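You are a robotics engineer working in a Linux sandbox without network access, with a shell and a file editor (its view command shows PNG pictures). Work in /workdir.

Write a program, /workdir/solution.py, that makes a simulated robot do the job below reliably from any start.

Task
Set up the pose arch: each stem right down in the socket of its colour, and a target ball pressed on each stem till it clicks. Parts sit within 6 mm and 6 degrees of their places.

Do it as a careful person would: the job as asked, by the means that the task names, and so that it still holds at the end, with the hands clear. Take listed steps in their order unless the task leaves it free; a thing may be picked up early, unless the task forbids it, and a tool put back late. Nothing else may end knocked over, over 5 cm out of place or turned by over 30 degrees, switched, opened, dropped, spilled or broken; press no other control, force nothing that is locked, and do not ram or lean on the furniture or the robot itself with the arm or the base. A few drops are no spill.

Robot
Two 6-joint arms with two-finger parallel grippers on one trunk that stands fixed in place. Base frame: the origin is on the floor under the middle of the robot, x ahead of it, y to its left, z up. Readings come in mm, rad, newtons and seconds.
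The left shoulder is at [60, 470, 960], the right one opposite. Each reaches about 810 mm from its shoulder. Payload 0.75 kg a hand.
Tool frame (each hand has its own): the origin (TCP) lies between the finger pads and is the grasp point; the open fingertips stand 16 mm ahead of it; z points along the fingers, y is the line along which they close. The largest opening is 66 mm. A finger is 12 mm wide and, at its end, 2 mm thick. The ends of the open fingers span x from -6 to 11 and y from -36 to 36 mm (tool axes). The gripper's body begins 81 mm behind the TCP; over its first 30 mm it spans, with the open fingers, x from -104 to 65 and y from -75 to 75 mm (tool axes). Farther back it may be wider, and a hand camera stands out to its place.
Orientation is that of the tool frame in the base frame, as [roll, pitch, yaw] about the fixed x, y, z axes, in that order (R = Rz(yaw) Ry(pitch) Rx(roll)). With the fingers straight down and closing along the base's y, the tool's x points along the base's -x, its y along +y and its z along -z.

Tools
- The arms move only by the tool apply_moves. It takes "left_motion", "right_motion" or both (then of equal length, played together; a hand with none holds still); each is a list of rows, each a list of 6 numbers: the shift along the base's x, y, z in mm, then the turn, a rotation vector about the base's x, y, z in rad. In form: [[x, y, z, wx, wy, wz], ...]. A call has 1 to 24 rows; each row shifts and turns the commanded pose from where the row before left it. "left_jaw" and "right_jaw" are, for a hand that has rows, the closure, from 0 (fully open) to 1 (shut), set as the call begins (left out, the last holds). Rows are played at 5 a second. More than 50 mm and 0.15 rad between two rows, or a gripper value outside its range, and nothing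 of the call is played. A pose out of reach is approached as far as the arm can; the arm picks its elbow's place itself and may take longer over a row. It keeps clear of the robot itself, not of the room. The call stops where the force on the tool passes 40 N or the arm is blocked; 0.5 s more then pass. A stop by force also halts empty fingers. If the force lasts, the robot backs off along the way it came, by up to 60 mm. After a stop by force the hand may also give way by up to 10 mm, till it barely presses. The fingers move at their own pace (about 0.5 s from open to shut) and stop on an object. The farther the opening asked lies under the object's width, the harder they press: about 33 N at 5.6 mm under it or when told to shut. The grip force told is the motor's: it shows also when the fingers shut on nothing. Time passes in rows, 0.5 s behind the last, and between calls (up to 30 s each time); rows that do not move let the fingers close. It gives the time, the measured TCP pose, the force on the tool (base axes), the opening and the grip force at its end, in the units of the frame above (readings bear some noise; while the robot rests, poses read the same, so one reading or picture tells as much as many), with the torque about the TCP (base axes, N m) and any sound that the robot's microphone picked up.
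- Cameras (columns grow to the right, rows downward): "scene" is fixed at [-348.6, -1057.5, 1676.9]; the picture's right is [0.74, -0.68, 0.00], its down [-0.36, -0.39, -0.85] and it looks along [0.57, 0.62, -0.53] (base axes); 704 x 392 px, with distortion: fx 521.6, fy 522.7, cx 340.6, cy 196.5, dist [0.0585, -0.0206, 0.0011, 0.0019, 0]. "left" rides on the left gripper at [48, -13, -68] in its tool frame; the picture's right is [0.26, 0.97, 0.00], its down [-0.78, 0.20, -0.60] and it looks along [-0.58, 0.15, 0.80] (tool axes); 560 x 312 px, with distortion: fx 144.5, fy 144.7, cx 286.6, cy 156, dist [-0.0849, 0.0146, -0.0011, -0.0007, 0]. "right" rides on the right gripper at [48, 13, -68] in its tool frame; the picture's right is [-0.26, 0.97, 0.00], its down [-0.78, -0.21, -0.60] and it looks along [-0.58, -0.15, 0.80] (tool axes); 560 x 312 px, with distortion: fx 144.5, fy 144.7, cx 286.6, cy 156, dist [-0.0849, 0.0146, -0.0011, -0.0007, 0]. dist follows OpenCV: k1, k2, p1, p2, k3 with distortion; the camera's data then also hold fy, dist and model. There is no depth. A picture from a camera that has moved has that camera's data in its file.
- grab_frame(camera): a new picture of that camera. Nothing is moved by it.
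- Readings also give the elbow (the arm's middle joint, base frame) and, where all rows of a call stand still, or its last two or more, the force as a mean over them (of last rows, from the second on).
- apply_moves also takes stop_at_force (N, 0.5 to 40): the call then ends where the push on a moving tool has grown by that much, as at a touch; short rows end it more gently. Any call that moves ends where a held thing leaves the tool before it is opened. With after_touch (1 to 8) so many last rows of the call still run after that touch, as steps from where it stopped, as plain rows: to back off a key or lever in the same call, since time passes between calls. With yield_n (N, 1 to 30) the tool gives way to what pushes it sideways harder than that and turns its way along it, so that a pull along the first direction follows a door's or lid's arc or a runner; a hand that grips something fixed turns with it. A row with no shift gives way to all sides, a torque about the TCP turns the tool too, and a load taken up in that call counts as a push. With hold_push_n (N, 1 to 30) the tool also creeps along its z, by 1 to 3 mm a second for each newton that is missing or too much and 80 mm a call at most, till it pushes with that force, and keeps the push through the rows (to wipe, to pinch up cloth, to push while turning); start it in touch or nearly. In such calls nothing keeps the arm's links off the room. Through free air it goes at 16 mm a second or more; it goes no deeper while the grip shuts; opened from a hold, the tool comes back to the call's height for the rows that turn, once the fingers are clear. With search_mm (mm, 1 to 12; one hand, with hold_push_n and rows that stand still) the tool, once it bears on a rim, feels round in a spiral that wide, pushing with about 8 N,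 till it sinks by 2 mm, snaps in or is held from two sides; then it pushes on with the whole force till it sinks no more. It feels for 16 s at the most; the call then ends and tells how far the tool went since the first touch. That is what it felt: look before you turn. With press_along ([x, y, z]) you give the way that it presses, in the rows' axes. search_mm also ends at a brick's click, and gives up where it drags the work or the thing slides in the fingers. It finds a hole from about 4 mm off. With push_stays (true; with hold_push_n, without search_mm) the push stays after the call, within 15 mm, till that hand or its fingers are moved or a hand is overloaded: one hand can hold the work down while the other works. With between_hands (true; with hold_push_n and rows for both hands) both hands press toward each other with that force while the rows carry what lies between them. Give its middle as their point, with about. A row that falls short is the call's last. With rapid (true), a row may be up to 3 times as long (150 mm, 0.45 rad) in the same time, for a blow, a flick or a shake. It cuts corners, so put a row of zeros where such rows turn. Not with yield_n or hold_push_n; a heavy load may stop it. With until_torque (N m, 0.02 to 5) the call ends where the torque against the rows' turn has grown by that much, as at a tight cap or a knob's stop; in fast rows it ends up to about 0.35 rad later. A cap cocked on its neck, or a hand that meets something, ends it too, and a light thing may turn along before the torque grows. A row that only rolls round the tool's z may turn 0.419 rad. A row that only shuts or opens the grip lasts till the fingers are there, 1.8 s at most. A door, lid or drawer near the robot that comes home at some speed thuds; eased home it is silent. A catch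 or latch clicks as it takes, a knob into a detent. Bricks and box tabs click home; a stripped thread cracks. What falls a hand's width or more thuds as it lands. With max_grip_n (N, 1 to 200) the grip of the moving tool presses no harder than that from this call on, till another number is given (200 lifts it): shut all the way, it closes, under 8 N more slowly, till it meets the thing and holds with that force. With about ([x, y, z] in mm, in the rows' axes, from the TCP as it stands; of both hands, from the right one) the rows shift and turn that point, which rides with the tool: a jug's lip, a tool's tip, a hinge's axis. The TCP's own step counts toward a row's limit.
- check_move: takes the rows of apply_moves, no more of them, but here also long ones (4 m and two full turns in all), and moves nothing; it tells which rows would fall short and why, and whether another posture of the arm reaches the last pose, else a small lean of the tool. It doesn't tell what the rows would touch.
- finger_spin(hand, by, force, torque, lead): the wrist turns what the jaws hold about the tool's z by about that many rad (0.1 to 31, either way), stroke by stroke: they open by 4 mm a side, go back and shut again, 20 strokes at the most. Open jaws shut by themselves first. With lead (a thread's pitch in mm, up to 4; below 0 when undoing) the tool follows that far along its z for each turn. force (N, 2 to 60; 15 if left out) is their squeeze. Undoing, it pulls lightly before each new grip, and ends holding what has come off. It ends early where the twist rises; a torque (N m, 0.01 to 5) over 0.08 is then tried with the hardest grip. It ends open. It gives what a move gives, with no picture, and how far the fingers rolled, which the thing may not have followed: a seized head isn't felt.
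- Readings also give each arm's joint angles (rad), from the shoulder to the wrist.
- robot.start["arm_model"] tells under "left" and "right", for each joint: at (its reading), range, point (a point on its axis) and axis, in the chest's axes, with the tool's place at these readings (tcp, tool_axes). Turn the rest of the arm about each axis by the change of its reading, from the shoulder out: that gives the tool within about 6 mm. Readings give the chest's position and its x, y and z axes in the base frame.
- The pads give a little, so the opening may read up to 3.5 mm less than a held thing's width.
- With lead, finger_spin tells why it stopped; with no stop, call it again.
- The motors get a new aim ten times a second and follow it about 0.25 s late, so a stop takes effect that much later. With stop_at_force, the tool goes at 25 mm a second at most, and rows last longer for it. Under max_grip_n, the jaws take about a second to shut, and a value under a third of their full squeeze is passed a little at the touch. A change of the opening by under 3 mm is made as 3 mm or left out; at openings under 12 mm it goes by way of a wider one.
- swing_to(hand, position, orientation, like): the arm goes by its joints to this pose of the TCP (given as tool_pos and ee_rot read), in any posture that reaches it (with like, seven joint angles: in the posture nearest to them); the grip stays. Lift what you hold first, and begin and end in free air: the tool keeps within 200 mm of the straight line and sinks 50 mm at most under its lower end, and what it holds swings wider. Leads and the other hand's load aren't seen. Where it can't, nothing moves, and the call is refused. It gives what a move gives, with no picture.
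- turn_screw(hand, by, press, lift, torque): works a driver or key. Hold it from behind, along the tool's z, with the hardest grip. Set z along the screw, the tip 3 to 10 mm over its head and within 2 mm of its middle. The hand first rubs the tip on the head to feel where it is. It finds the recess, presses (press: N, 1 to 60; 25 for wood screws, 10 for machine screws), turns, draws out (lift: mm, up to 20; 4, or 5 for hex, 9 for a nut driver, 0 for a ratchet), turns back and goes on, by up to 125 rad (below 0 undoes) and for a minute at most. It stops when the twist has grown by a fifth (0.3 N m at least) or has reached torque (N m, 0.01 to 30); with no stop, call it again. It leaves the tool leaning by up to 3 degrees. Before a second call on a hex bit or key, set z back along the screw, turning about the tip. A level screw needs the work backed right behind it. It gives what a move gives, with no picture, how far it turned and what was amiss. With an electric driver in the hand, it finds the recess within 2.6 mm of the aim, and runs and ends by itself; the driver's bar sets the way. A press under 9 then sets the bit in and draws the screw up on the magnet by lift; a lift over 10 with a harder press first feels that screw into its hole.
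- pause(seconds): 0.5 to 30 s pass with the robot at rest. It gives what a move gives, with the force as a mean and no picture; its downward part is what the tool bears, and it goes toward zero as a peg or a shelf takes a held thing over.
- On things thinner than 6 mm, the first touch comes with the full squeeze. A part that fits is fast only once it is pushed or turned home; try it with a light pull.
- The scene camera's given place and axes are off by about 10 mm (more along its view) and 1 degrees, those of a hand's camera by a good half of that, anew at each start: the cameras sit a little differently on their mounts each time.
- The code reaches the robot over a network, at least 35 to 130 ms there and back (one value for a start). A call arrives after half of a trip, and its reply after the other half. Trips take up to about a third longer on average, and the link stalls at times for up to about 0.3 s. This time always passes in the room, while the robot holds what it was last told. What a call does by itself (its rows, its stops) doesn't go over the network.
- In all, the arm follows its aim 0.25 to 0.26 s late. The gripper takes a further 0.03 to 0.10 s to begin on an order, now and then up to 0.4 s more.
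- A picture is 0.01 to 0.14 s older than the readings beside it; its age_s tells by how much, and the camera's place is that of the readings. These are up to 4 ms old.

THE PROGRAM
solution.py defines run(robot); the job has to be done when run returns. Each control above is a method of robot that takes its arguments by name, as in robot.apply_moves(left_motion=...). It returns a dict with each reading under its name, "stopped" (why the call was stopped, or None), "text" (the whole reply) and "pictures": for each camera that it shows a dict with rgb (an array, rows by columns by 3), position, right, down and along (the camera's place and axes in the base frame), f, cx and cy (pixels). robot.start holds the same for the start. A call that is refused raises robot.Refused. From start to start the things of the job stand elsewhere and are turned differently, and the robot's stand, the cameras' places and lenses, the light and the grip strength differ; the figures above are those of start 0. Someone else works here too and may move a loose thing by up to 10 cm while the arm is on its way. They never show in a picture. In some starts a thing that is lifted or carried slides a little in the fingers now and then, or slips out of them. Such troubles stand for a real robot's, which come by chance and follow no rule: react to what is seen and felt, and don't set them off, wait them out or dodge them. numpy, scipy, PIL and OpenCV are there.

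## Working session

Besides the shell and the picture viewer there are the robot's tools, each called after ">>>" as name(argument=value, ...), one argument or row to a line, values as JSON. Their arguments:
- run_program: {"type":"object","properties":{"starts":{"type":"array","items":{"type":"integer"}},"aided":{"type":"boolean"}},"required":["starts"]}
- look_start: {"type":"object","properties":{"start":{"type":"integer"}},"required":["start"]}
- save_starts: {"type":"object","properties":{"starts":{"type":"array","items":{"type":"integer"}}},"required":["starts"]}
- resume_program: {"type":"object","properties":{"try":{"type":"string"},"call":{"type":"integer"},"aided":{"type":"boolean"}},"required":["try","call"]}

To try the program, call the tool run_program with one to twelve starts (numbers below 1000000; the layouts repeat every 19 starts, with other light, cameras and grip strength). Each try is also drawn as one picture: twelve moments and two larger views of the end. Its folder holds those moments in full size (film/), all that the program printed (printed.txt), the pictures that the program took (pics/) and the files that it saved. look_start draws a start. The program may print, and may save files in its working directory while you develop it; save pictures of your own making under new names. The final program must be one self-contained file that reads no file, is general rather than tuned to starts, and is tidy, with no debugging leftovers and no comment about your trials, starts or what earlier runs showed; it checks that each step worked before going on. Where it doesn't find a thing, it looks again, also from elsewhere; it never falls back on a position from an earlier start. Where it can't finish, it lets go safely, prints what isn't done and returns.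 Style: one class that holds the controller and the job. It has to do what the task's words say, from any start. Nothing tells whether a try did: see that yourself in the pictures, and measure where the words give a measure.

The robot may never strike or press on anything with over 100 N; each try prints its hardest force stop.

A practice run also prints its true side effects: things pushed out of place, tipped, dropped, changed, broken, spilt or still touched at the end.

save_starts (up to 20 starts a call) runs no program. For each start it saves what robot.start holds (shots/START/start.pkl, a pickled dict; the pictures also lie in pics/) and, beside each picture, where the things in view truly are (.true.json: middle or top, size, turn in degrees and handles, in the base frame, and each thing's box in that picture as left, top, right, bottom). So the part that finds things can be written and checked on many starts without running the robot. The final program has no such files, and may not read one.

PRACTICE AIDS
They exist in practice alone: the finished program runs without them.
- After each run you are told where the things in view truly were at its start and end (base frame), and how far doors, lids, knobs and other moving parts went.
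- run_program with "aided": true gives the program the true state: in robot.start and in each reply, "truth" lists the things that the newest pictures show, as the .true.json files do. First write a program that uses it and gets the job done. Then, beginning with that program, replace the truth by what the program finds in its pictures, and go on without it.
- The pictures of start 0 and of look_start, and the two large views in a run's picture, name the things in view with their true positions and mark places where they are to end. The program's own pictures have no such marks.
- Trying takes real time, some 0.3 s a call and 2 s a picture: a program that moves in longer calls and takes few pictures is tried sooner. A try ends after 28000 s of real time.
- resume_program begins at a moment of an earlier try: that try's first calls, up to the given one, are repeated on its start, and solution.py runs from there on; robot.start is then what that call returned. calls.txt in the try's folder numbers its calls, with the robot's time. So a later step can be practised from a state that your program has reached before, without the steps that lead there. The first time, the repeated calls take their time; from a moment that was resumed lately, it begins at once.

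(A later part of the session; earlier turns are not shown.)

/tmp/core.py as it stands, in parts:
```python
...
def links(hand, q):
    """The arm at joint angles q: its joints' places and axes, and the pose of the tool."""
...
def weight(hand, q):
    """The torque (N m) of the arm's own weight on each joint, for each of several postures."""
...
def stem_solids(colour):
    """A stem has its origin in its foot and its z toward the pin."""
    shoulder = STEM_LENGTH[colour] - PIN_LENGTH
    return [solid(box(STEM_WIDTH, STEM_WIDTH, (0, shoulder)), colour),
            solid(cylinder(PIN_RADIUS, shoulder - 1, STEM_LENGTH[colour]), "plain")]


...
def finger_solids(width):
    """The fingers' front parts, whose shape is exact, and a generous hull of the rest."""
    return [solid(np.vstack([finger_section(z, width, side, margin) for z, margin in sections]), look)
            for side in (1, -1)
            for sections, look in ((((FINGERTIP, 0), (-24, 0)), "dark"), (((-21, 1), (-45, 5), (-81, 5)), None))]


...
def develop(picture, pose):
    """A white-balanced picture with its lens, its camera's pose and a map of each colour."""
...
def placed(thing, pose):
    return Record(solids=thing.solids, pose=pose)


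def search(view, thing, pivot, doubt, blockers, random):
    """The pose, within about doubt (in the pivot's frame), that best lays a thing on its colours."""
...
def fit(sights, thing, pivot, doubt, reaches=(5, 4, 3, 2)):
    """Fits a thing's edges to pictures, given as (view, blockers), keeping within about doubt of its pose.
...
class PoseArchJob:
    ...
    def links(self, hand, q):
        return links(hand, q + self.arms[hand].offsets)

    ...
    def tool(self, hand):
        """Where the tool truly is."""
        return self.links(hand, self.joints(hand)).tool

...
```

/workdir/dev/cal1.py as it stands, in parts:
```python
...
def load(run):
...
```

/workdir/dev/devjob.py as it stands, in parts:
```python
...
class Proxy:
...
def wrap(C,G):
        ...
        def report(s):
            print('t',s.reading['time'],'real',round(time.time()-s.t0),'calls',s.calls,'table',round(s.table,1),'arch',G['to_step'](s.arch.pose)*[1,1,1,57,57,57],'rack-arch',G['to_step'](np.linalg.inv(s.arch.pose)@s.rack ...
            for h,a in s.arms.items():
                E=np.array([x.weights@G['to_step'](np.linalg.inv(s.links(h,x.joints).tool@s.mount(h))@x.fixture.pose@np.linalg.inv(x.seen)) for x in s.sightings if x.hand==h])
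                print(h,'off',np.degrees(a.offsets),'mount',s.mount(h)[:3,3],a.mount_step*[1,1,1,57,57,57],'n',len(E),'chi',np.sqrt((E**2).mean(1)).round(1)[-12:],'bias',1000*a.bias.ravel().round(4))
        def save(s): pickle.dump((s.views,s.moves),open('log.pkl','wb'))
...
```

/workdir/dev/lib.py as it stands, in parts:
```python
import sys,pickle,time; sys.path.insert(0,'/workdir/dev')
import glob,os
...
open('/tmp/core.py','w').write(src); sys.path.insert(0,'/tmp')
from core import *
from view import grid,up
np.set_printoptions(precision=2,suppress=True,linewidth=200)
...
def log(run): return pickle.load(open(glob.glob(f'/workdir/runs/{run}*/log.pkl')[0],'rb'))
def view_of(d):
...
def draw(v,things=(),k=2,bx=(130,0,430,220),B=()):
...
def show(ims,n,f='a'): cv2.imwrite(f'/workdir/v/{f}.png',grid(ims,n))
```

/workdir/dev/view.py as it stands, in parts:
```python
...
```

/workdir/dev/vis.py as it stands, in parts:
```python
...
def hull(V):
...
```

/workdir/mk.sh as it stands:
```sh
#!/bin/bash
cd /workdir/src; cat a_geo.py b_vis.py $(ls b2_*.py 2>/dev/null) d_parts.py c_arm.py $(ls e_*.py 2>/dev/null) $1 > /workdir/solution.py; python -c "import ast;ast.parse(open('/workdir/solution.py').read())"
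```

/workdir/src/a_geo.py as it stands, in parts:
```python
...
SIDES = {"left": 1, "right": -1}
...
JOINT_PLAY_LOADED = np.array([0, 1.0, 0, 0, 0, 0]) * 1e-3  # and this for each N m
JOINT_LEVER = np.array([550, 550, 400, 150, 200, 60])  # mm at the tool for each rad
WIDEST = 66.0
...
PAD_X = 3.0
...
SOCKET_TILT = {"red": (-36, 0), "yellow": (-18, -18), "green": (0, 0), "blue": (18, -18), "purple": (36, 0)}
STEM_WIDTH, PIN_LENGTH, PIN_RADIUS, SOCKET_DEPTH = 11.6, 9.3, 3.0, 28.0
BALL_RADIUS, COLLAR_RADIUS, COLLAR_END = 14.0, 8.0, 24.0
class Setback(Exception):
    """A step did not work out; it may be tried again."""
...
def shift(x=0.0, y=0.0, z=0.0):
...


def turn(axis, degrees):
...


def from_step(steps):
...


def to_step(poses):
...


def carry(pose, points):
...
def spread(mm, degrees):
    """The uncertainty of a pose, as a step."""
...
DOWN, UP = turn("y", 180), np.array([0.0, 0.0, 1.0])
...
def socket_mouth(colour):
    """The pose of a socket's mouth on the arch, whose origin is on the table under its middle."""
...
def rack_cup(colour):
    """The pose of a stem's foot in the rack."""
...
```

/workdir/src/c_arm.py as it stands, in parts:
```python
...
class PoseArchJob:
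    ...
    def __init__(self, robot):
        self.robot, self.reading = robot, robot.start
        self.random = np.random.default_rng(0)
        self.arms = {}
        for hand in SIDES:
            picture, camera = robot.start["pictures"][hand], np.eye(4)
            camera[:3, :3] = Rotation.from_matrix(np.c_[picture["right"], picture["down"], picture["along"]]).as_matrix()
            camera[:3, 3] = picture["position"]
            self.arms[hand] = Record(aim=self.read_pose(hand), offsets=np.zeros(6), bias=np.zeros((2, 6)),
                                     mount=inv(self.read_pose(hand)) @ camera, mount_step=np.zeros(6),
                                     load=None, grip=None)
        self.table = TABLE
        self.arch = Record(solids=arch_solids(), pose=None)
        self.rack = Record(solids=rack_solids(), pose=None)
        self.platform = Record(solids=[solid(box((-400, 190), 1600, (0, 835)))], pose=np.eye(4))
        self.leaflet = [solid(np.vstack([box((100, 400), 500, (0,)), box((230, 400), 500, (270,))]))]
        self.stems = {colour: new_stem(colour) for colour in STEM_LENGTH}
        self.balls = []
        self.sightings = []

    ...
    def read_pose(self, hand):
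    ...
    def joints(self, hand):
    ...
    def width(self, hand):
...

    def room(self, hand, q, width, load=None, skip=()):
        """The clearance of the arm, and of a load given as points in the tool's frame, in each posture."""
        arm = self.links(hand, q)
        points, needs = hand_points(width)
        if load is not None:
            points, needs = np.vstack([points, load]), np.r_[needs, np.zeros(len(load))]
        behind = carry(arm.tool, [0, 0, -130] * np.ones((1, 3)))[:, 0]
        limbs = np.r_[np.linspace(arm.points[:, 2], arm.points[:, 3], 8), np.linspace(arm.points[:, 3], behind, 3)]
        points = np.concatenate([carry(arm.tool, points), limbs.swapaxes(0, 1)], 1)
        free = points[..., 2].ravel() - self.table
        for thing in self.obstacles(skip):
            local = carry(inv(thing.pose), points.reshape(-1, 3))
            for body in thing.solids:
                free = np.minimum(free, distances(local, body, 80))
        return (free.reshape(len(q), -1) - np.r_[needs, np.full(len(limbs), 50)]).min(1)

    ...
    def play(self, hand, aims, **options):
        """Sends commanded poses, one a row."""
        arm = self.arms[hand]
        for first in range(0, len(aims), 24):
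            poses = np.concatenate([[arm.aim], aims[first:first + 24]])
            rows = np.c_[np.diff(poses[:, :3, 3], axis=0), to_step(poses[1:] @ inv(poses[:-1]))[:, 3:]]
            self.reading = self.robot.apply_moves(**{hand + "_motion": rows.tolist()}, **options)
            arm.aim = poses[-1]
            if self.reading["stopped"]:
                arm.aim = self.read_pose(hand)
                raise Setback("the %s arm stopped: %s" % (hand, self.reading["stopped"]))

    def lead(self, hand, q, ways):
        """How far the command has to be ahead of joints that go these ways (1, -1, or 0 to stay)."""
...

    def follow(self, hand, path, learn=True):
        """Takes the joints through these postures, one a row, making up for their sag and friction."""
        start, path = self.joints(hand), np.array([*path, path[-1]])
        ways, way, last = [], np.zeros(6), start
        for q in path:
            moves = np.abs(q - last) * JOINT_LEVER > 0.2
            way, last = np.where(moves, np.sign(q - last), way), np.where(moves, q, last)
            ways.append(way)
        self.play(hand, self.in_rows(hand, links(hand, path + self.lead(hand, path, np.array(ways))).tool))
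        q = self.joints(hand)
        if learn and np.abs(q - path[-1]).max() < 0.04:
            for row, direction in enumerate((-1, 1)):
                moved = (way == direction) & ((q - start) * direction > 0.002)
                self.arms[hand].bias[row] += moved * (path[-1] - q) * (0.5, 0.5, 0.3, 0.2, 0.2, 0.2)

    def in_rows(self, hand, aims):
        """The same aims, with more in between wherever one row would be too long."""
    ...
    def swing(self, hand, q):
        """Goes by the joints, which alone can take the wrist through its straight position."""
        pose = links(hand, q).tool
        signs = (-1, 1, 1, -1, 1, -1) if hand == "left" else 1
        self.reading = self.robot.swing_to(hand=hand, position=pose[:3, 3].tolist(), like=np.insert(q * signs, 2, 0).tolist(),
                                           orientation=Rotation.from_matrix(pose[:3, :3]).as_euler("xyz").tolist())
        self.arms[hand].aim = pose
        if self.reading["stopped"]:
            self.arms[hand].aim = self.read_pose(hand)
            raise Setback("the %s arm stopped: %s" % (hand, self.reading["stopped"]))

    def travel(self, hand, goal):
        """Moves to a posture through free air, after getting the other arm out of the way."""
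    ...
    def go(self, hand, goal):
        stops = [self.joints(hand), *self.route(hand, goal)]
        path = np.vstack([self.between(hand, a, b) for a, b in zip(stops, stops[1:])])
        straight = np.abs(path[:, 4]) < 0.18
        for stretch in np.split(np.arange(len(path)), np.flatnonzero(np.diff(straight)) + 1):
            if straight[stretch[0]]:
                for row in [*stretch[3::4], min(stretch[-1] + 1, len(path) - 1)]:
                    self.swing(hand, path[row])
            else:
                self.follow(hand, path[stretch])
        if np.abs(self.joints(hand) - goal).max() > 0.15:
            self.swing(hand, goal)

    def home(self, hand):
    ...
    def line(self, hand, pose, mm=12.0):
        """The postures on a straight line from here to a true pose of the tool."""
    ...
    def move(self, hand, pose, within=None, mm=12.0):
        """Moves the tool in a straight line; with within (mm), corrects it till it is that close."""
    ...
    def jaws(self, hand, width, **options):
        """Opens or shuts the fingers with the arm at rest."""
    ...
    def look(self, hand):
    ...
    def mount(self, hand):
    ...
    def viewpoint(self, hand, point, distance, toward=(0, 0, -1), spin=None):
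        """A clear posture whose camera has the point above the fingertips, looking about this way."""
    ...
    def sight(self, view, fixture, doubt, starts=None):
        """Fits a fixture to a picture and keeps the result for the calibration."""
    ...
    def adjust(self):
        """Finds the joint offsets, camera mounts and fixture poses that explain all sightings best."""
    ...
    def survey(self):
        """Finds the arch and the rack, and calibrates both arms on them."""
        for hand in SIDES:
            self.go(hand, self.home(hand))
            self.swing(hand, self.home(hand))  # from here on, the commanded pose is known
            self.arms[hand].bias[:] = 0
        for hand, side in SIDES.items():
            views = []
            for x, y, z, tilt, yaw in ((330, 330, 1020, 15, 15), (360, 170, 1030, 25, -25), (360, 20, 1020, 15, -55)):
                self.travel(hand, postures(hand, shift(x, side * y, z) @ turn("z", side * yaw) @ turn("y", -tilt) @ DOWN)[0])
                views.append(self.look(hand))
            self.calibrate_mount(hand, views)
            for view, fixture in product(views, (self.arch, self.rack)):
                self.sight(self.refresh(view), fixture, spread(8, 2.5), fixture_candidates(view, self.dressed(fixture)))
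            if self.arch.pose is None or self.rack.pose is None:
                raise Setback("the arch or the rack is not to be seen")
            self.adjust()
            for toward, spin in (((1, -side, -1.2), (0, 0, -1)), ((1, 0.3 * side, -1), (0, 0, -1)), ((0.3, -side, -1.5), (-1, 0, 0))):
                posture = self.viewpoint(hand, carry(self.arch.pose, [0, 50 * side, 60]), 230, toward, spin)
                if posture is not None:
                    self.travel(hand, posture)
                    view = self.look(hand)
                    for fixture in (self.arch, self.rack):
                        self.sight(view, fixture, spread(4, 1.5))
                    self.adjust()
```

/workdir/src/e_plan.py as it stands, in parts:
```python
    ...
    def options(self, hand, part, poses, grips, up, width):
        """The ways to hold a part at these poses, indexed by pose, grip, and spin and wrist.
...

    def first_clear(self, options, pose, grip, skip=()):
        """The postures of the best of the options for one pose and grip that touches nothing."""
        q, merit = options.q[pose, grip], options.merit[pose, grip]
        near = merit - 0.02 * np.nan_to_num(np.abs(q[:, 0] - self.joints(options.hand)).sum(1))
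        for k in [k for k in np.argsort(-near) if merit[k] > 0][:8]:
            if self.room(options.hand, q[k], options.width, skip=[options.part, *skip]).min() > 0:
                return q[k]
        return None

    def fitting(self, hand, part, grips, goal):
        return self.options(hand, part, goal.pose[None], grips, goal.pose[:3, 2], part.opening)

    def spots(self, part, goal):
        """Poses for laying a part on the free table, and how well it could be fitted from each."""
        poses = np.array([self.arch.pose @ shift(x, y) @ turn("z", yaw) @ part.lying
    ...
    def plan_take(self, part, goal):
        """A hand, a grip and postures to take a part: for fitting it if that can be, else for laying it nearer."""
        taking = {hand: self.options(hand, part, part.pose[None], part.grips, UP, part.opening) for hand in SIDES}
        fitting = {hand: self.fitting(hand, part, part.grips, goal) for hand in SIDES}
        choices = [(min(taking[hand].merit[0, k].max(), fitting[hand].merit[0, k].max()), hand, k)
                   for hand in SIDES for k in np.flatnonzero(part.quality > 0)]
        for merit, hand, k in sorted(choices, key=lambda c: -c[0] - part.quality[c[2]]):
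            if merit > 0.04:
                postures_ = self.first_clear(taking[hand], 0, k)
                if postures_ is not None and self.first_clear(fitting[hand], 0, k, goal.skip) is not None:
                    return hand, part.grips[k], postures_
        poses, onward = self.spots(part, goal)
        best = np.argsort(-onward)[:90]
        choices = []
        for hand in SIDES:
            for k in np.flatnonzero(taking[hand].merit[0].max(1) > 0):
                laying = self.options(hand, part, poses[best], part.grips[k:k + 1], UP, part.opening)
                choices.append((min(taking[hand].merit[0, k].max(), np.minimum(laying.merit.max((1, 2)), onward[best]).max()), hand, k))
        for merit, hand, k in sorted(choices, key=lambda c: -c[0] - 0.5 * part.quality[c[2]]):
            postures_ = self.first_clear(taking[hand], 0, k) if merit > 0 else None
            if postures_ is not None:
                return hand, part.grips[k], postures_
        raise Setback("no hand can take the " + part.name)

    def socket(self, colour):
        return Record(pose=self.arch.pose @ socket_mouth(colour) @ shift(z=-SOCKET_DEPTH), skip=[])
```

View /workdir/v/a.png

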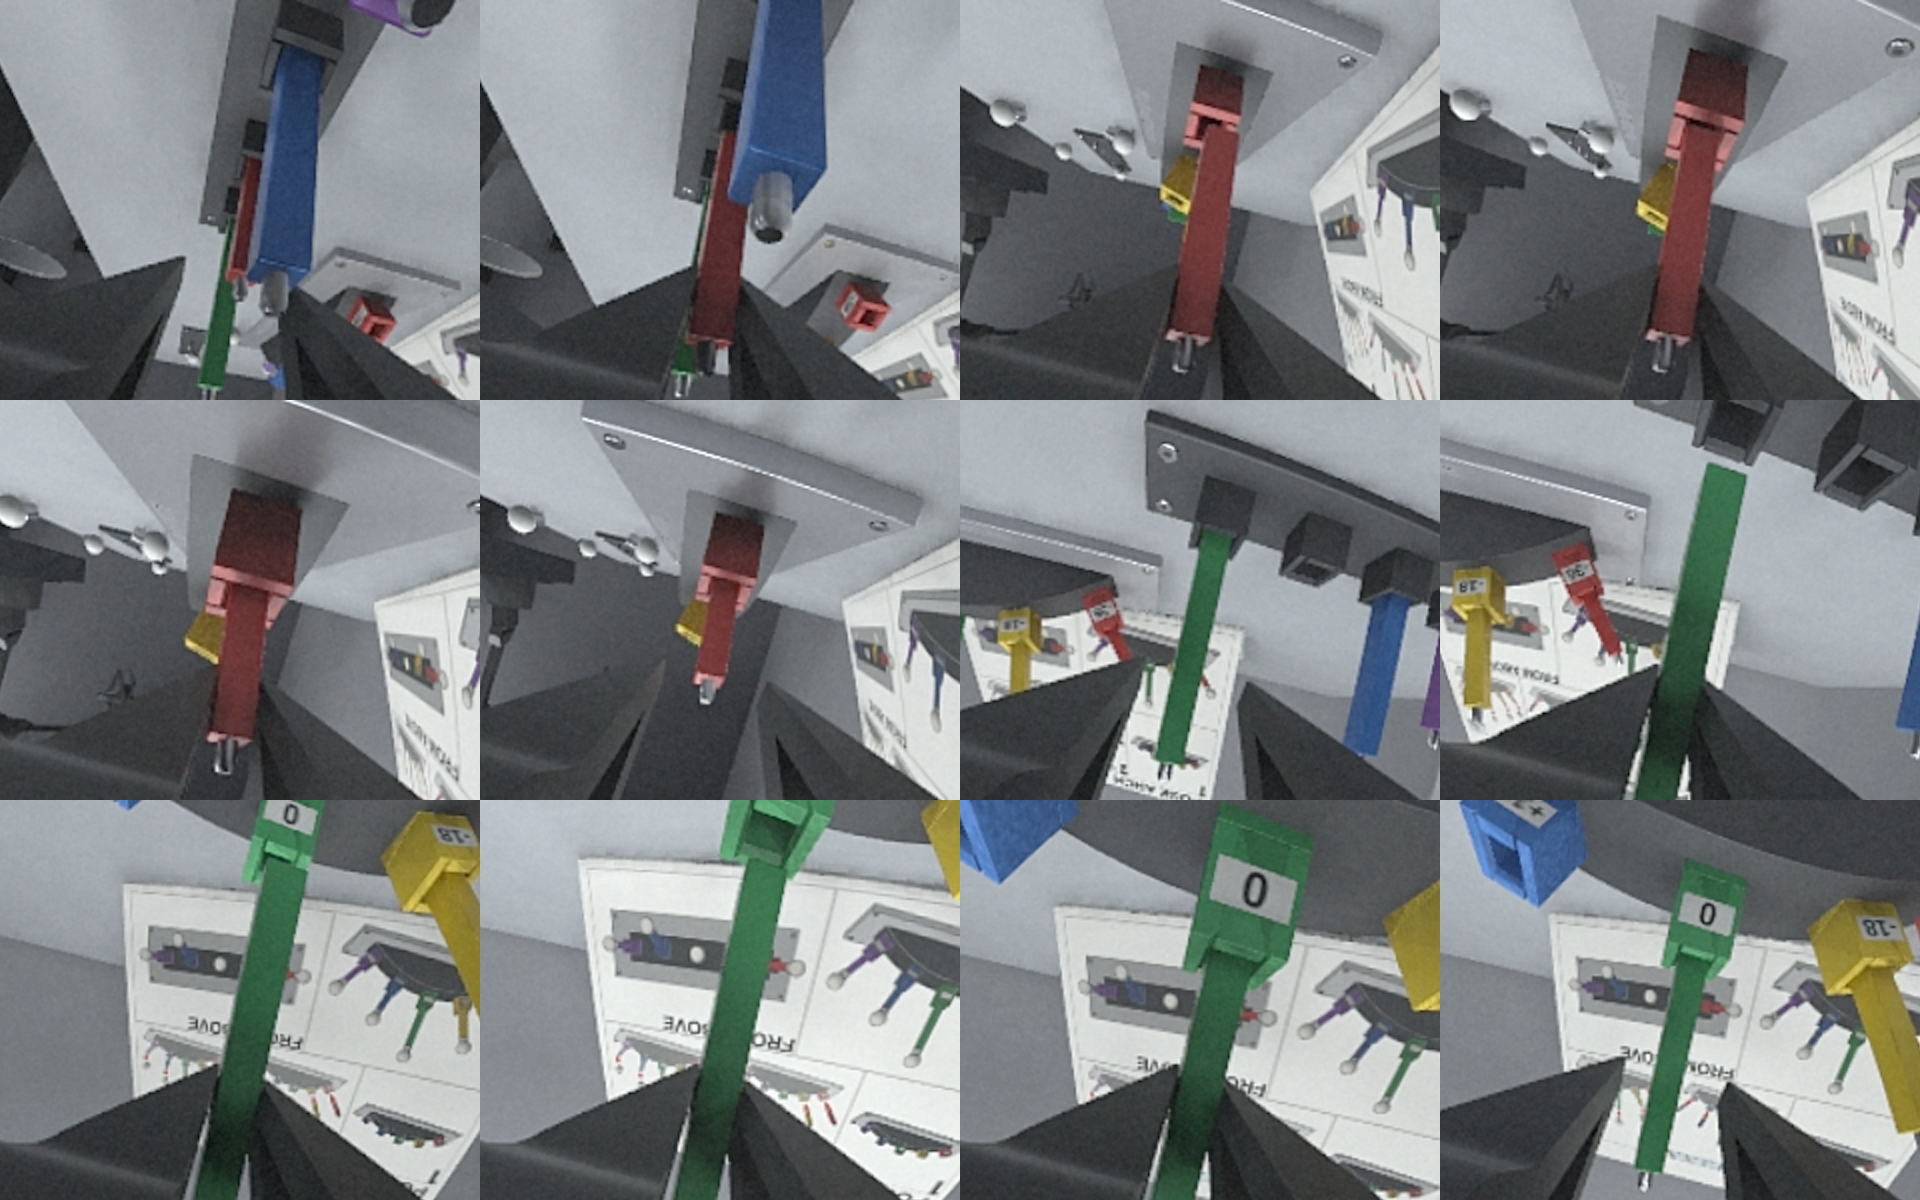

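```bash
cd /workdir; cat > /tmp/m.py <<'E'
import sys; sys.path.insert(0,'/workdir/dev')
from lib import *
V,M=log('009_start13')
E=[];T=[];G=[]
for c,h,q0,q,a,F,w,by in M[4:]:
    if h!='left' or np.abs(q-q0).max()>0.05 or np.abs(a-q).max()>0.2: continue
    L=links(h,q); J=np.vstack([np.cross(L.axes,L.tool[:3,3]-L.points).T/1000,L.axes.T])
    E.append(a-q); T.append(J.T@F); G.append(weight(h,q[None])[0])
E,T,G=map(np.array,(E,T,G)); print(len(E))
for j in range(6):
    A=np.c_[E[:,j],G[:,j],np.ones(len(E))]; x=np.linalg.lstsq(A,T[:,j],rcond=None)[0]; print(j,x,np.std(T[:,j]-A@x),np.std(T[:,j]))
for i in np.argsort(-np.abs(E).sum(1))[:14]: print(1000*E[i],T[i])
E
python /tmp/m.py
```

```text
70
0 [28.37  0.    0.  ] 0.9218164855165288 0.9411216794319512
1 [-158.02   -0.32   -0.41] 0.9523992176537142 2.1173829852822426
2 [-121.7    -0.4     0.21] 0.730573072804999 1.101845442770055
3 [-72.63  -0.67   0.08] 0.3429419145397421 0.5158535948878812
4 [-111.73   -2.6     0.4 ] 0.8943542077109469 1.6660844169639146
5 [-11.03  -1.65  -0.02] 0.07910452459665103 0.10696304630660108
[  9.5   10.96 -22.35  16.2   25.73 -12.43] [ 0.11 -6.52  2.09 -0.92 -3.65  0.35]
[-24.91  10.67 -19.21  -5.5  -28.95   5.81] [ 0.97 -5.26  1.49  0.6   4.51 -0.24]
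[-20.91   8.78 -22.35  -4.14 -21.45   4.98] [ 0.51 -4.79  1.08  0.53  3.68 -0.26]
[-16.5    6.75 -18.23 -12.97 -13.8   12.4 ] [ 0.4  -3.91  1.43  0.75  3.41 -0.15]
[  8.93   6.31 -20.87  10.48  23.83  -8.26] [ 0.57 -5.58  3.   -1.24 -3.55  0.31]
[  8.93   5.66 -22.18  10.29  18.38  -8.74] [ 0.1  -5.57  1.96 -0.88 -3.04  0.21]
[  1.92 -43.55  -9.67   9.98   2.55  -1.68] [-0.84  2.23 -0.06 -0.14  1.23 -0.01]
[  1.59 -14.43 -11.82  17.74   6.34 -14.48] [ 1.89 -0.17  1.93 -0.46 -1.89  0.01]
[  5.44 -37.79 -13.54   6.06   1.73   1.45] [-0.31  2.23  1.08 -0.4   0.36 -0.02]
[  2.96 -33.74  -9.62  -9.84   6.41  -2.93] [ 0.51  2.08 -0.12 -0.04 -1.51  0.05]
[-12.98   2.28 -14.15 -14.24  -9.11  10.9 ] [ 0.44 -3.52  0.98  0.51  2.81 -0.16]
[  0.83 -35.85  -9.85  11.19   1.39  -2.16] [ 0.01  1.87  1.5  -0.67 -0.2  -0.12]
[  1.41 -43.5   -5.16   7.52   2.75   0.09] [-1.72  2.1  -0.89  0.02  2.03 -0.03]
[  6.84 -27.55  -7.76   7.52  -4.2   -6.16] [-0.02  2.2   1.53 -0.41  0.85 -0.03]
```

```bash
cd /workdir/src; python - <<'E'
s=open('a_geo.py').read()
s=s.replace("11.6, 9.3, 3.0, 28.0","11.6, 9.3, 3.0, 27.0")
s=s.replace("JOINT_LEVER =","JOINT_STIFFNESS = np.array([43, 265, 227, 65, 140, 25])  # N m for each rad\nJOINT_LEVER =")
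open('a_geo.py','w').write(s)
s=open('c_arm.py').read()
s=s.replace('''    def follow(self, hand, path, learn=True):
        """Takes the joints through these postures, one a row, making up for their sag and friction."""
''','''    def follow(self, hand, path, forces=None):
        """Takes the joints through these postures, one a row, making up for their sag and friction.

        With forces (N, one vector a row) the command also leads by what it takes to push so at the pads.
        """
''')
s=s.replace('''        self.play(hand, self.in_rows(hand, links(hand, path + self.lead(hand, path, np.array(ways))).tool))
        q = self.joints(hand)
        if learn and np.abs''','''        command = path + self.lead(hand, path, np.array(ways))
        if forces is not None:
            arm = self.links(hand, path)
            levers = np.cross(arm.axes, carry(arm.tool, [[PAD_X, 0, 9]]) - arm.points) / 1000
            command += (levers * np.array([*forces, forces[-1]])[:, None]).sum(2) / JOINT_STIFFNESS
        self.play(hand, self.in_rows(hand, links(hand, command).tool))
        q = self.joints(hand)
        if forces is None and np.abs''')
s=s.replace("arm.aim = self.read_pose(hand)\n                raise","arm.aim, arm.synced = self.read_pose(hand), False\n                raise")
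s=s.replace('''        self.arms[hand].aim = pose
        if self.reading["stopped"]:
            self.arms[hand].aim = self.read_pose(hand)
''','''        arm = self.arms[hand]
        arm.aim, arm.synced = pose, True
        if self.reading["stopped"]:
            arm.aim, arm.synced = self.read_pose(hand), False
''')
s=s.replace("if np.abs(self.joints(hand) - goal).max() > 0.15:\n            self.swing(hand, goal)","if not self.arms[hand].synced or np.abs(self.joints(hand) - goal).max() > 0.15:\n            self.swing(hand, goal)")
s=s.replace('''            self.swing(hand, self.home(hand))  # from here on, the commanded pose is known
            self.arms[hand].bias[:] = 0
''','')
s=s.replace("if forces is None and np.abs(q - path[-1]).max() < 0.04:","if forces is None and self.arms[hand].synced and np.abs(q - path[-1]).max() < 0.04:")
s=s.replace("load=None, grip=None)","synced=False, load=None, grip=None)")
s=s.replace('''        pose = links(hand, q).tool
        signs''','''        pose = links(hand, q + self.lead(hand, q[None], 0)[0]).tool
        signs''')
open('c_arm.py','w').write(s)
s=open('e_plan.py').read()
a=s.index('    def first_clear'); b=s.index('    def fitting')
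s=s[:a]+'''    def first_clear(self, options, pose, grip, skip=()):
        """The postures of the best of the options for one pose and grip that touch nothing."""
        q, merit = options.q[pose, grip], options.merit[pose, grip]
        rank = merit - 0.01 * np.nan_to_num(np.abs(q[:, 0] - self.joints(options.hand)).sum(1))
        best = (-np.inf, None)
        for k in [k for k in np.argsort(-rank) if merit[k] > 0][:10]:
            if rank[k] < best[0]:
                break
            room = self.room(options.hand, q[k], options.width, skip=[options.part, *skip], table=False).min()
            if room > 0 and rank[k] - 0.02 * max(8 - room, 0) > best[0]:
                best = rank[k] - 0.02 * max(8 - room, 0), q[k]
        return best[1]

'''+s[b:]
s=s.replace("part.pose[None], part.grips, UP, part.opening) for hand in SIDES}\n        fitting","part.pose[None], part.grips, way_out(part), part.opening) for hand in SIDES}\n        fitting")
s=s.replace("        return Record(pose=self.arch.pose @ socket_mouth(colour) @ shift(z=-SOCKET_DEPTH), skip=[])\n","""        return Record(name=colour + " socket", pose=self.arch.pose @ socket_mouth(colour) @ shift(z=-SOCKET_DEPTH),
                      depth=SOCKET_DEPTH, skip=[])
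""")
open('e_plan.py','w').write(s)
s=open('c_arm.py').read()
s=s.replace("def room(self, hand, q, width, load=None, skip=()):","def room(self, hand, q, width, load=None, skip=(), table=True):")
s=s.replace("free = points[..., 2].ravel() - self.table\n","free = points[..., 2].ravel() - self.table + (0 if table else 10)\n")
open('c_arm.py','w').write(s)
s=open('d_parts.py').read()
s+='''
def way_out(part):
    """The way to lift a part: along its axis if it stands in something, else straight up."""
    return part.pose[:3, 2] if part.pose[2, 2] > 0.7 else UP


def nearest_spin(part, pose, like):
    """Of the poses that a part's symmetry makes equal to this one, the one that is turned most like another."""
    local = inv(pose) @ like
    degrees = np.degrees(np.arctan2(local[1, 0] - local[0, 1], local[0, 0] + local[1, 1]))
    return pose @ turn("z", degrees if part.colour is None else 90 * round(degrees / 90))

'''
open('d_parts.py','w').write(s)
E
cat > e_work.py <<'E'

    # --- handling parts

    def locate(self, view, part):
        """Where a picture shows a part that should be about at its known pose; None if it isn't there."""
        if part.state == "racked":
            found = self.sight(view, self.rack, spread(2.5, 0.8))
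            if found is not None:
                part.pose = found.pose @ rack_cup(part.colour)
            doubt = spread((0.3, 0.3, 0.3), 0.3)
        else:
            doubt = spread((6, 6, 2), (1, 1, 8))
        blockers, pivot = self.blockers(view, [part]), shift(*carry(part.pose, part.hull.mean(0)))
        found = fit([(view, blockers)], placed(part, search(view, part, pivot, doubt, blockers, self.random)), pivot, doubt)
        return found.pose if found.share > 0.55 and found.count > 15 else None

    def check_grip(self, view):
        """Sees how the load lies between the pads; it can have slid and turned only in their plane."""
        arm, tool = self.arms[view.hand], view.pose @ inv(self.mount(view.hand))
        part, pads, blockers = arm.load, tool @ shift(PAD_X, 0, 9), self.blockers(view, [arm.load])
        if abs(view.width - part.thickness) > 4:
            raise Setback("the %s is no longer between the pads" % part.name)
        held, wide = placed(part, tool @ arm.grip), spread((6, 0.5, 6), (0.5, 12, 0.5))
        stayed = fit([(view, blockers)], held, pads, spread(0.4, 0.4), (3, 2))
        slid = fit([(view, blockers)], placed(part, search(view, held, pads, wide, blockers, self.random)), pads, wide / 3)
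        found = slid if slid.count > stayed.count + 6 and stayed.share < 0.75 else stayed
        print("  grip", stayed.met, stayed.seen, (to_step(inv(pads) @ stayed.pose @ inv(held.pose) @ pads) * S6), "|", slid.met, (to_step(inv(pads) @ slid.pose @ inv(held.pose) @ pads) * S6), found is slid)  # DBG
        arm.grip = inv(tool) @ found.pose
        return found.share > 0.45

    def take(self, part, goal):
        """Picks a part up, and tells with which hand."""
        hand, grip, postures_ = self.plan_take(part, goal)
        print("take", part.name, hand, to_step(grip) * S6, postures_[0], self.calls)  # DBG
        self.jaws(hand, part.opening)
        self.travel(hand, postures_[1])
        planned, pose = self.links(hand, postures_[0]).tool, self.locate(self.look(hand), part)
        if pose is None:
            part.state = "lost"
            raise Setback("the %s isn't where it was" % part.name)
        part.pose = pose
        tool = nearest_spin(part, pose, planned @ grip) @ inv(grip)
        change = to_step(inv(planned) @ tool)
        print("  change", change * S6)  # DBG
        if norm(change[:3]) > 10 or norm(change[3:]) > 0.2:
            raise Setback("the %s lies otherwise than planned for" % part.name)
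        self.move(hand, tool @ shift(z=-14))
        self.move(hand, tool, within=1.2)
        grip = inv(self.tool(hand)) @ tool @ grip
        self.jaws(hand, 0)
        print("  width", self.width(hand), self.reading[hand + "_grip_force"], to_step(inv(tool) @ self.tool(hand)) * S6)  # DBG
        if abs(self.width(hand) - part.thickness) > 3:
            self.jaws(hand, part.opening)
            self.move(hand, tool @ shift(z=-self.BACK))
            raise Setback("the grip on the %s failed" % part.name)
        up, arm = way_out(part), self.arms[hand]
        arm.load, arm.grip, part.state = part, centred(part, grip), "held"
        self.move(hand, shift(*up * self.RAISE) @ tool)
        self.check_grip(self.look(hand))
        return hand

    def release(self, hand, state):
        """Lets the load go and draws the hand back."""
        arm = self.arms[hand]
        part, tool = arm.load, self.tool(hand)
        self.jaws(hand, part.opening)
        part.pose, part.state, arm.load = tool @ arm.grip, state, None
        self.move(hand, tool @ shift(z=-self.BACK))

    def lay_down(self, hand, goal):
        """Lays the load on the table where a hand can best take it again to fit it."""
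        arm = self.arms[hand]
        part = arm.load
        poses, onward = self.spots(part, goal)
        for drop in (0.5, 2, 4, 8):
            laying = self.options(hand, part, shift(z=drop) @ poses, arm.grip[None], UP, part.opening)
            merit = np.minimum(laying.merit.max((1, 2)), np.maximum(onward, 0.001))
            for k in np.argsort(-merit - 0.1 * onward)[:10]:
                postures_ = self.first_clear(laying, k, 0) if merit[k] > 0 else None
                if postures_ is not None:
                    print("lay", part.name, hand, drop, to_step(inv(self.arch.pose) @ poses[k] @ inv(part.lying)) * S6, merit[k], onward[k], self.calls)  # DBG
                    tool = self.links(hand, postures_[0]).tool
                    self.travel(hand, postures_[2])
                    self.move(hand, shift(z=6) @ tool)
                    self.move(hand, tool, within=1.2, mm=3)
                    self.release(hand, "loose")
                    part.pose = nearest_spin(part, poses[k], part.pose)
                    return
        raise Setback("there is no place to lay the %s down" % part.name)

    def push(self, hand, seat, depth, force):
        """Feeds the load along the seat's axis, pushing harder where it sticks. Tells how far short it ends."""
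        arm, axis = self.arms[hand], seat[:3, 2]
        push = 0.0
        for _ in range(14):
            height = (inv(seat) @ self.tool(hand) @ arm.grip)[2, 3]
            entered = height < depth - 3
            target = max(height - (12 if entered else 4 + max(height - depth, 0)), -1.0)
            path = self.line(hand, seat @ shift(z=target) @ inv(arm.grip), 2)
            self.follow(hand, path, np.outer(np.full(len(path), push), -axis))
            now = inv(seat) @ self.tool(hand) @ arm.grip
            print("   push", round(target, 1), push, to_step(now) * S6, seat[:3, :3].T @ self.reading[hand + "_contact_force"])  # DBG
            if height - now[2, 3] < 1.0:
                if push >= (force if entered else 8):
                    break
                push += 4
        return now[2, 3]

    def insert(self, hand, goal, postures_):
        """Puts the held stem right down into its socket."""
        arm = self.arms[hand]
        stem = arm.load
        self.travel(hand, postures_[3])
        view = self.look(hand)
        self.check_grip(view)
        found = self.sight(view, self.arch, spread(2.5, 0.8))
        print("  arch", found and (found.met, found.seen, to_step(inv(self.arch.pose) @ found.pose) * S6))  # DBG
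        seat = goal.pose if found is None else found.pose @ inv(self.arch.pose) @ goal.pose
        seat = nearest_spin(stem, seat, self.tool(hand) @ arm.grip)
        self.move(hand, seat @ shift(z=goal.depth + 10) @ inv(arm.grip))
        self.move(hand, seat @ shift(z=goal.depth + 4) @ inv(arm.grip), within=1.0)
        if self.push(hand, seat, goal.depth, 8) > goal.depth - 8:
            self.move(hand, seat @ shift(z=goal.depth + 10) @ inv(arm.grip))
            raise Setback("the %s didn't enter its socket" % stem.name)
        self.release(hand, "loose")
        view, doubt = self.look(hand), spread((0.6, 0.6, 6), (1, 1, 1))
        blockers, stem.pose = self.blockers(view, [stem]), seat
        found = fit([(view, blockers)], placed(stem, search(view, stem, seat, doubt, blockers, self.random)), seat, doubt)
        print("  seated", found.met, found.seen, to_step(inv(seat) @ found.pose) * S6)  # DBG
        stem.pose, stem.state = found.pose, "seated"
        self.adjust()

    def install(self, part, find_goal):
        for _ in range(10):
            try:
                goal = find_goal()
                hand = next((hand for hand, arm in self.arms.items() if arm.load is part), None) or self.take(part, goal)
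                postures_ = self.first_clear(self.fitting(hand, part, self.arms[hand].grip[None], goal), 0, 0, goal.skip)
                if postures_ is None:
                    self.lay_down(hand, goal)
                else:
                    self.insert(hand, goal, postures_)
                    return True
            except Setback as setback:
                print(setback)
                if part.state == "lost" or "no longer" in str(setback) or "stopped" in str(setback):
                    raise
        return False
E
cat >> d_parts.py <<'E'

def centred(part, grip):
    """The grip once the closing pads have centred the part between them, and squared it if it is a stem."""
    if part.colour is not None:
        face = grip[:3, :2].T[np.argmax(np.abs(grip[1, :2]))]
        pads = shift(PAD_X, 0, 9)
        grip = pads @ from_step(np.r_[0, 0, 0, np.cross(face, (0, np.sign(face[1]), 0))]) @ inv(pads) @ grip
    return shift(y=-grip[1, 3]) @ grip

E
cat > z_t3.py <<'E'

import sys,pickle,time; sys.path.insert(0,'/workdir/dev')
from devjob import wrap
S6=np.array([1,1,1,57.3,57.3,57.3])
def run(robot):
    J=wrap(PoseArchJob,globals())(robot)
    try:
        J.survey(); J.report()
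        X,Y=carry(J.arch.pose,[-140,20,0])[:2]
        for p in ((X-50,Y-120),(X-50,Y-380),(X+130,Y-280),(X+130,Y-440)):
            J.travel('right',J.viewpoint('right',np.array([*p,754]),250)); J.look('right')
        for c in ('green','yellow','blue','red','purple'):
            J.install(J.stems[c],lambda:J.socket(c))
        J.report()
    finally: J.save()
E
cd ..; ./mk.sh z_t3.py
```

```text
(no output)
```

>>> run_program(
  starts=[9],
  aided=true,
)

```text
start 9: the program crashed; ended at 153 s after 104 calls; force stops 0; side effects: none; picture: runs/010_start9/film.png
truly, at the start (base frame, mm): red stem middle [470.0, 325.0, 788.0], turned -90.0 degrees; yellow stem middle [470.0, 460.0, 798.0], turned -90.0 degrees; green stem middle [470.0, 280.0, 808.0], turned -90.0 degrees; blue stem middle [470.0, 370.0, 798.0], turned -90.0 degrees; purple stem middle [470.0, 415.0, 788.0], turned -90.0 degrees; target ball middle [414.0, 65.0, 753.0], turned 44.0 degrees; target ball middle [403.0, -203.0, 753.0], turned 75.0 degrees; target ball middle [592.0, -231.0, 753.0], turned 6.0 degrees; target ball middle [452.0, -262.0, 759.0], turned -14.0 degrees; target ball middle [541.0, -358.0, 753.0], turned -91.0 degrees
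truly, at the end (base frame, mm): red stem middle [470.0, 325.0, 788.0], turned -90.0 degrees; yellow stem middle [592.0, 162.0, 842.0], turned -90.0 degrees; green stem middle [610.0, 80.0, 868.0], turned -89.0 degrees; blue stem middle [470.0, 370.0, 798.0], turned -90.0 degrees; purple stem middle [470.0, 415.0, 788.0], turned -90.0 degrees; target ball middle [414.0, 65.0, 753.0], turned 44.0 degrees; target ball middle [403.0, -203.0, 753.0], turned 75.0 degrees; target ball middle [592.0, -231.0, 753.0], turned 6.0 degrees; target ball middle [452.0, -262.0, 759.0], turned -14.0 degrees; target ball middle [541.0, -358.0, 753.0], turned -91.0 degrees
0.1 ]
   push -1.0 0.0 [ 0.17  0.42 -0.89 -0.06  0.03  0.12] [-3.78  6.22  1.2 ]
   push -1.0 4.0 [ 0.46  0.31 -0.88 -0.23  0.05  0.23] [ 6.09 -4.12  1.4 ]
   push -1.0 8.0 [ 0.56  0.67 -1.02  0.1  -0.2  -0.09] [2.11 0.9  6.  ]
  seated [75.  9.] [118  11] [ 0.14  0.31 -1.95 -0.08  0.86  0.08]
take yellow stem left [  49.67    0.     52.67   -0.   -135.01   -0.  ] [ 0.28  0.62  1.73 -0.75  1.25  2.32] 75
  change [ 1.37  0.28 -2.51  0.62 -0.27  0.16]
  width 10.8 33.2 [ 0.52  0.14 -0.05  0.08  0.29  0.21]
  grip [96. 11.] [159  13] [ 0.04 -0.14 -0.13  0.32  0.14  0.58] | [102.   7.] [-0.84 -0.11 -0.56  0.11  1.26  0.19] False
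  grip [78. 11.] [160  13] [ 0.15 -0.05 -0.27  0.14  0.19  0.  ] | [91.  3.] [-0.41 -0.17 -0.61  0.05  2.15  0.08] False
  arch (array([40., 54.,  0., 32.,  1.,  3.,  0.]), array([41, 54,  0, 33, 13,  8,  1]), array([-0.97,  2.45,  0.88,  0.21,  0.24, -0.06]))
   push 23.0 0.0 [-0.02  0.3  22.7   0.02  0.02  0.12] [-1.08 -6.8   6.95]
   push 10.7 0.0 [ 0.78 -0.54 11.9  -0.1   0.06  0.06] [-0.97 -6.53  5.5 ]
   push -0.1 0.0 [ 0.73  0.09  0.64 -0.08  0.12  0.17] [-1.73 -4.07  5.3 ]
   push -1.0 0.0 [ 0.77 -0.28 -0.69 -0.11  0.13 -0.14] [-0.66 -8.15  6.36]
   push -1.0 0.0 [ 0.64 -0.12 -0.75  0.03  0.13 -0.29] [2.14 3.   0.52]
   push -1.0 4.0 [ 0.79 -0.48 -1.83  0.08  0.04  0.09] [ 2.03 -1.42  5.4 ]
   push -1.0 4.0 [ 0.45 -0.7  -2.1  -0.08  0.33 -0.13] [ 0.99 -0.45 -0.41]
   push -1.0 8.0 [ 0.19 -0.92 -2.32  0.12  0.24 -0.17] [ 2.43 11.27 -6.74]
  seated [49. 12.] [89 13] [-0.31 -0.51 -1.87  0.53 -1.67 -1.51]
take blue stem left [  58.35    0.     48.95   -0.   -123.01   -0.  ] [ 0.16  0.66  1.79 -1.01  1.28  2.4 ] 101
the blue stem isn't where it was
Traceback (most recent call last):
  File "solution.py", line 1086, in run
    J.install(J.stems[c],lambda:J.socket(c))
    ~~~~~~~~~^^^^^^^^^^^^^^^^^^^^^^^^^^^^^^^
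  File "solution.py", line 1062, in install
    hand = next((hand for hand, arm in self.arms.items() if arm.load is part), None) or self.take(part, goal)
                                                                                        ~~~~~~~~~^^^^^^^^^^^^
  File "solution.py", line 965, in take
    raise Setback("the %s isn't where it was" % part.name)
<run_path>.Setback: the blue stem isn't where it was
```

```bash
cd /workdir; cat > /tmp/v.py <<'E'
import sys; sys.path.insert(0,'/workdir/dev')
from lib import *
V,M=log('010_start9'); print(len(V))
ims=[]
for d in V[-5:]:
    v=view_of(d); fg=Record(solids=finger_solids(v.width),pose=v.tool)
    th=[Record(solids=stem_solids(n.split()[0]),pose=v.tool@d['grip'] if s=='held' else p) for n,s,p in d['things']]
    ims.append(draw(v,th,3,(170,0,400,200),[fg]+th))
show(ims,3)
E
python /tmp/v.py
```

```text
25
```

View /workdir/v/a.png

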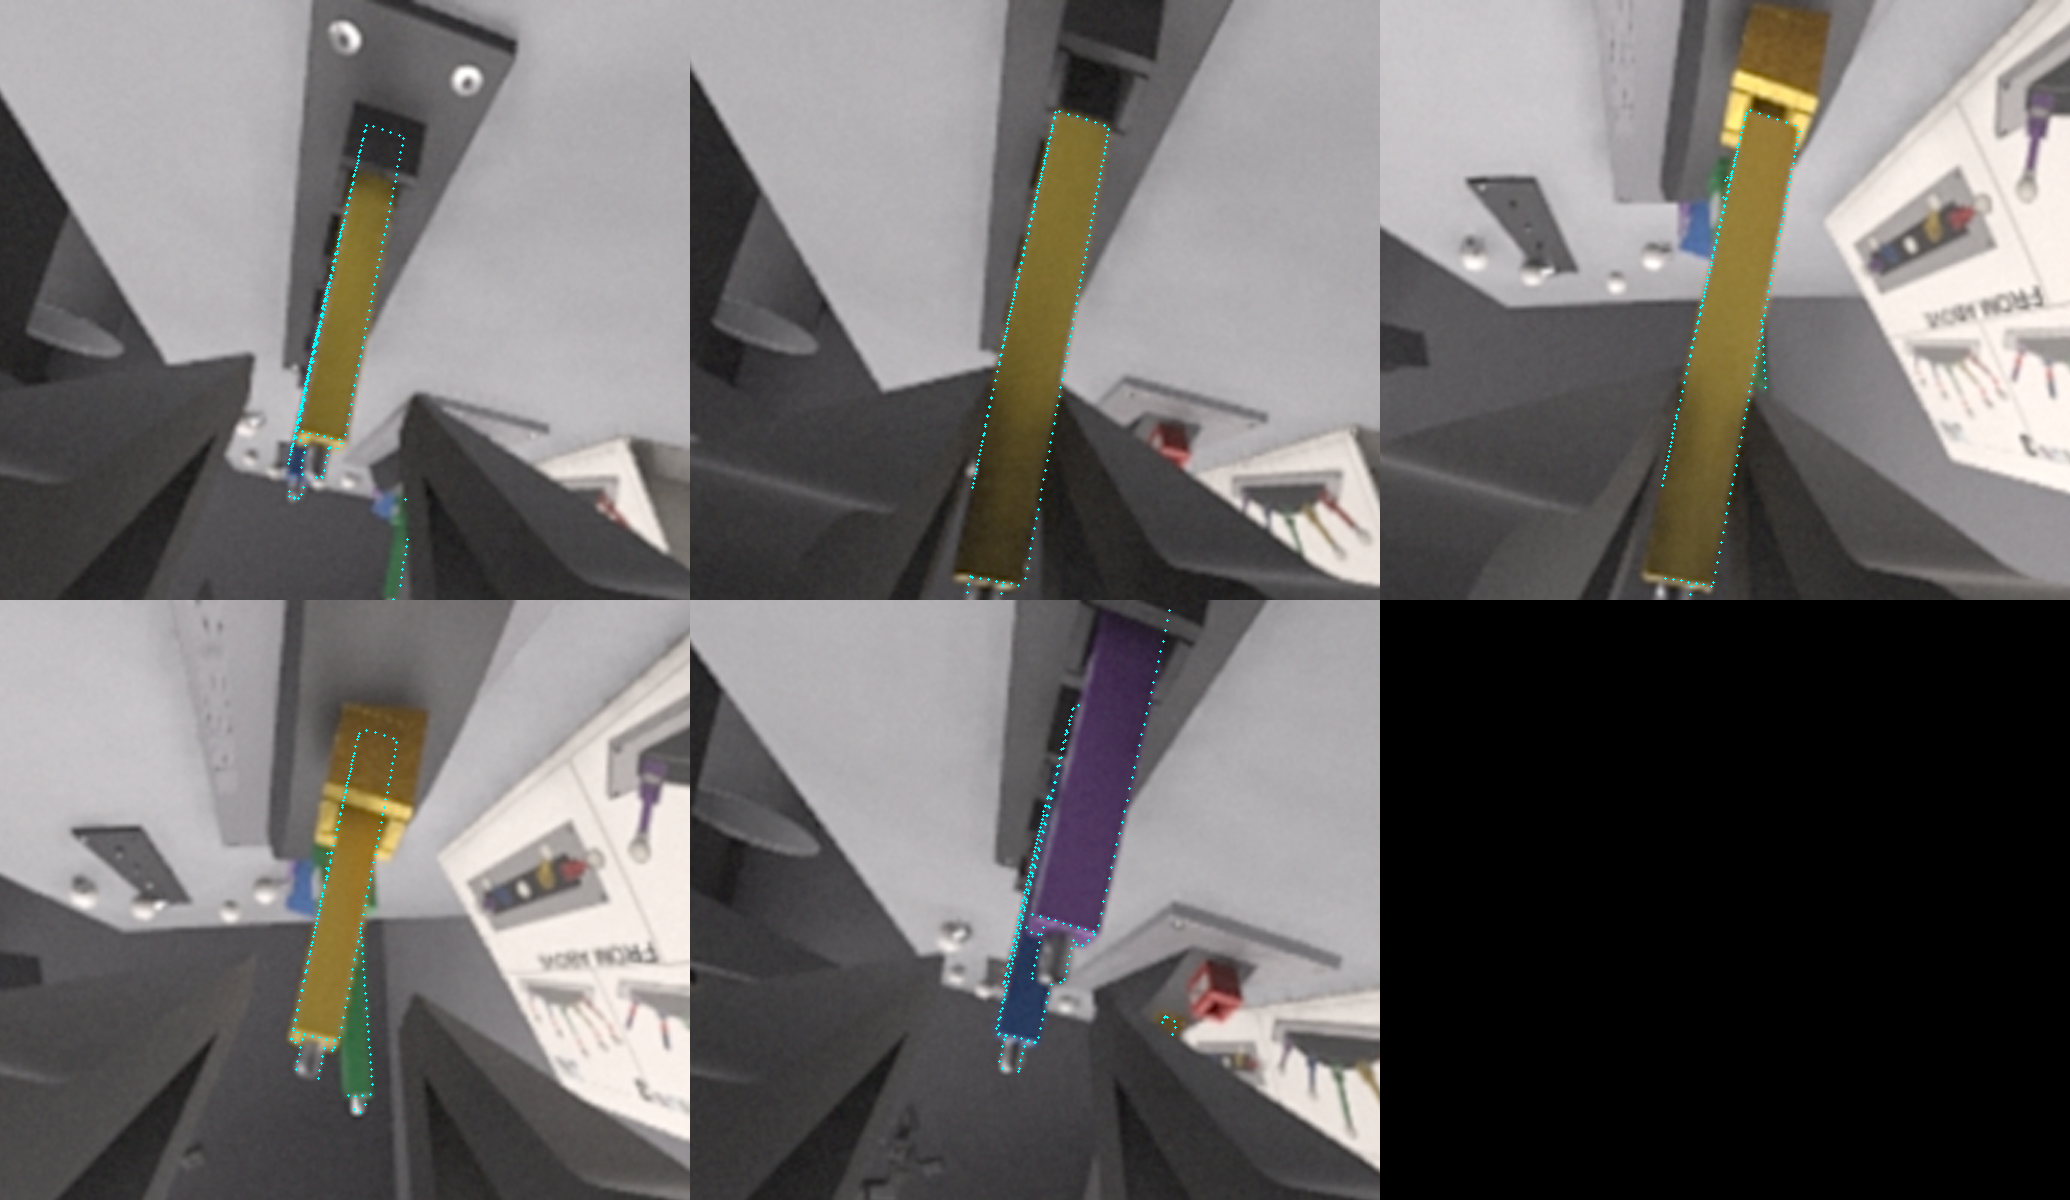

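```bash
cd /workdir; cat > /tmp/v.py <<'E'
import sys; sys.path.insert(0,'/workdir/dev')
from lib import *
import json
ims=[]
for s in range(19):
    p=pickle.load(open(f'shots/{s}/start.pkl','rb'))['pictures']['right']; v=develop(p,np.eye(4)); im=cv2.GaussianBlur(v.image,(0,0),1.2)
    w=(im[...,0]-im[...,2])/(im.mean(2)+10); g=im.mean(2); o=[]
    for t in json.load(open(f'shots/{s}/pics/000_right.true.json'))['things']:
        if t['name']=='target ball':
            l,tp,r,b=t['box']; cx,cy=(l+r)//2,(tp+b)//2; R=max(r-l,b-tp)
            sl=np.s_[max(cy-3,0):cy+4,max(cx-3,0):cx+4]; bg=np.s_[max(cy-R,0):cy+R,max(cx-R,0):cx+R]
            o.append(f'({np.percentile(w[sl],70)-np.median(w[bg]):.2f} {np.percentile(g[sl],70)/np.median(g[bg]):.2f})')
    print(s,'noise %.3f'%(1.48*np.median(np.abs(w-cv2.GaussianBlur(w,(0,0),4))[g>np.median(g)])),' '.join(o))
    if s in(5,13,18): ims+=[up(p,2,0.8,(130,40,400,220)),cv2.resize(np.repeat(np.clip(128+w*900,0,255)[40:220,130:400,None],3,2).astype(np.uint8),None,fx=2,fy=2)]
show(ims[::2]+ims[1::2],3)
E
python /tmp/v.py
```

```text
Traceback (most recent call last):
  File "/tmp/v.py", line 10, in <module>
    l,tp,r,b=t['box']; cx,cy=(l+r)//2,(tp+b)//2; R=max(r-l,b-tp)
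             ~^^^^^^^
KeyError: 'box'
```

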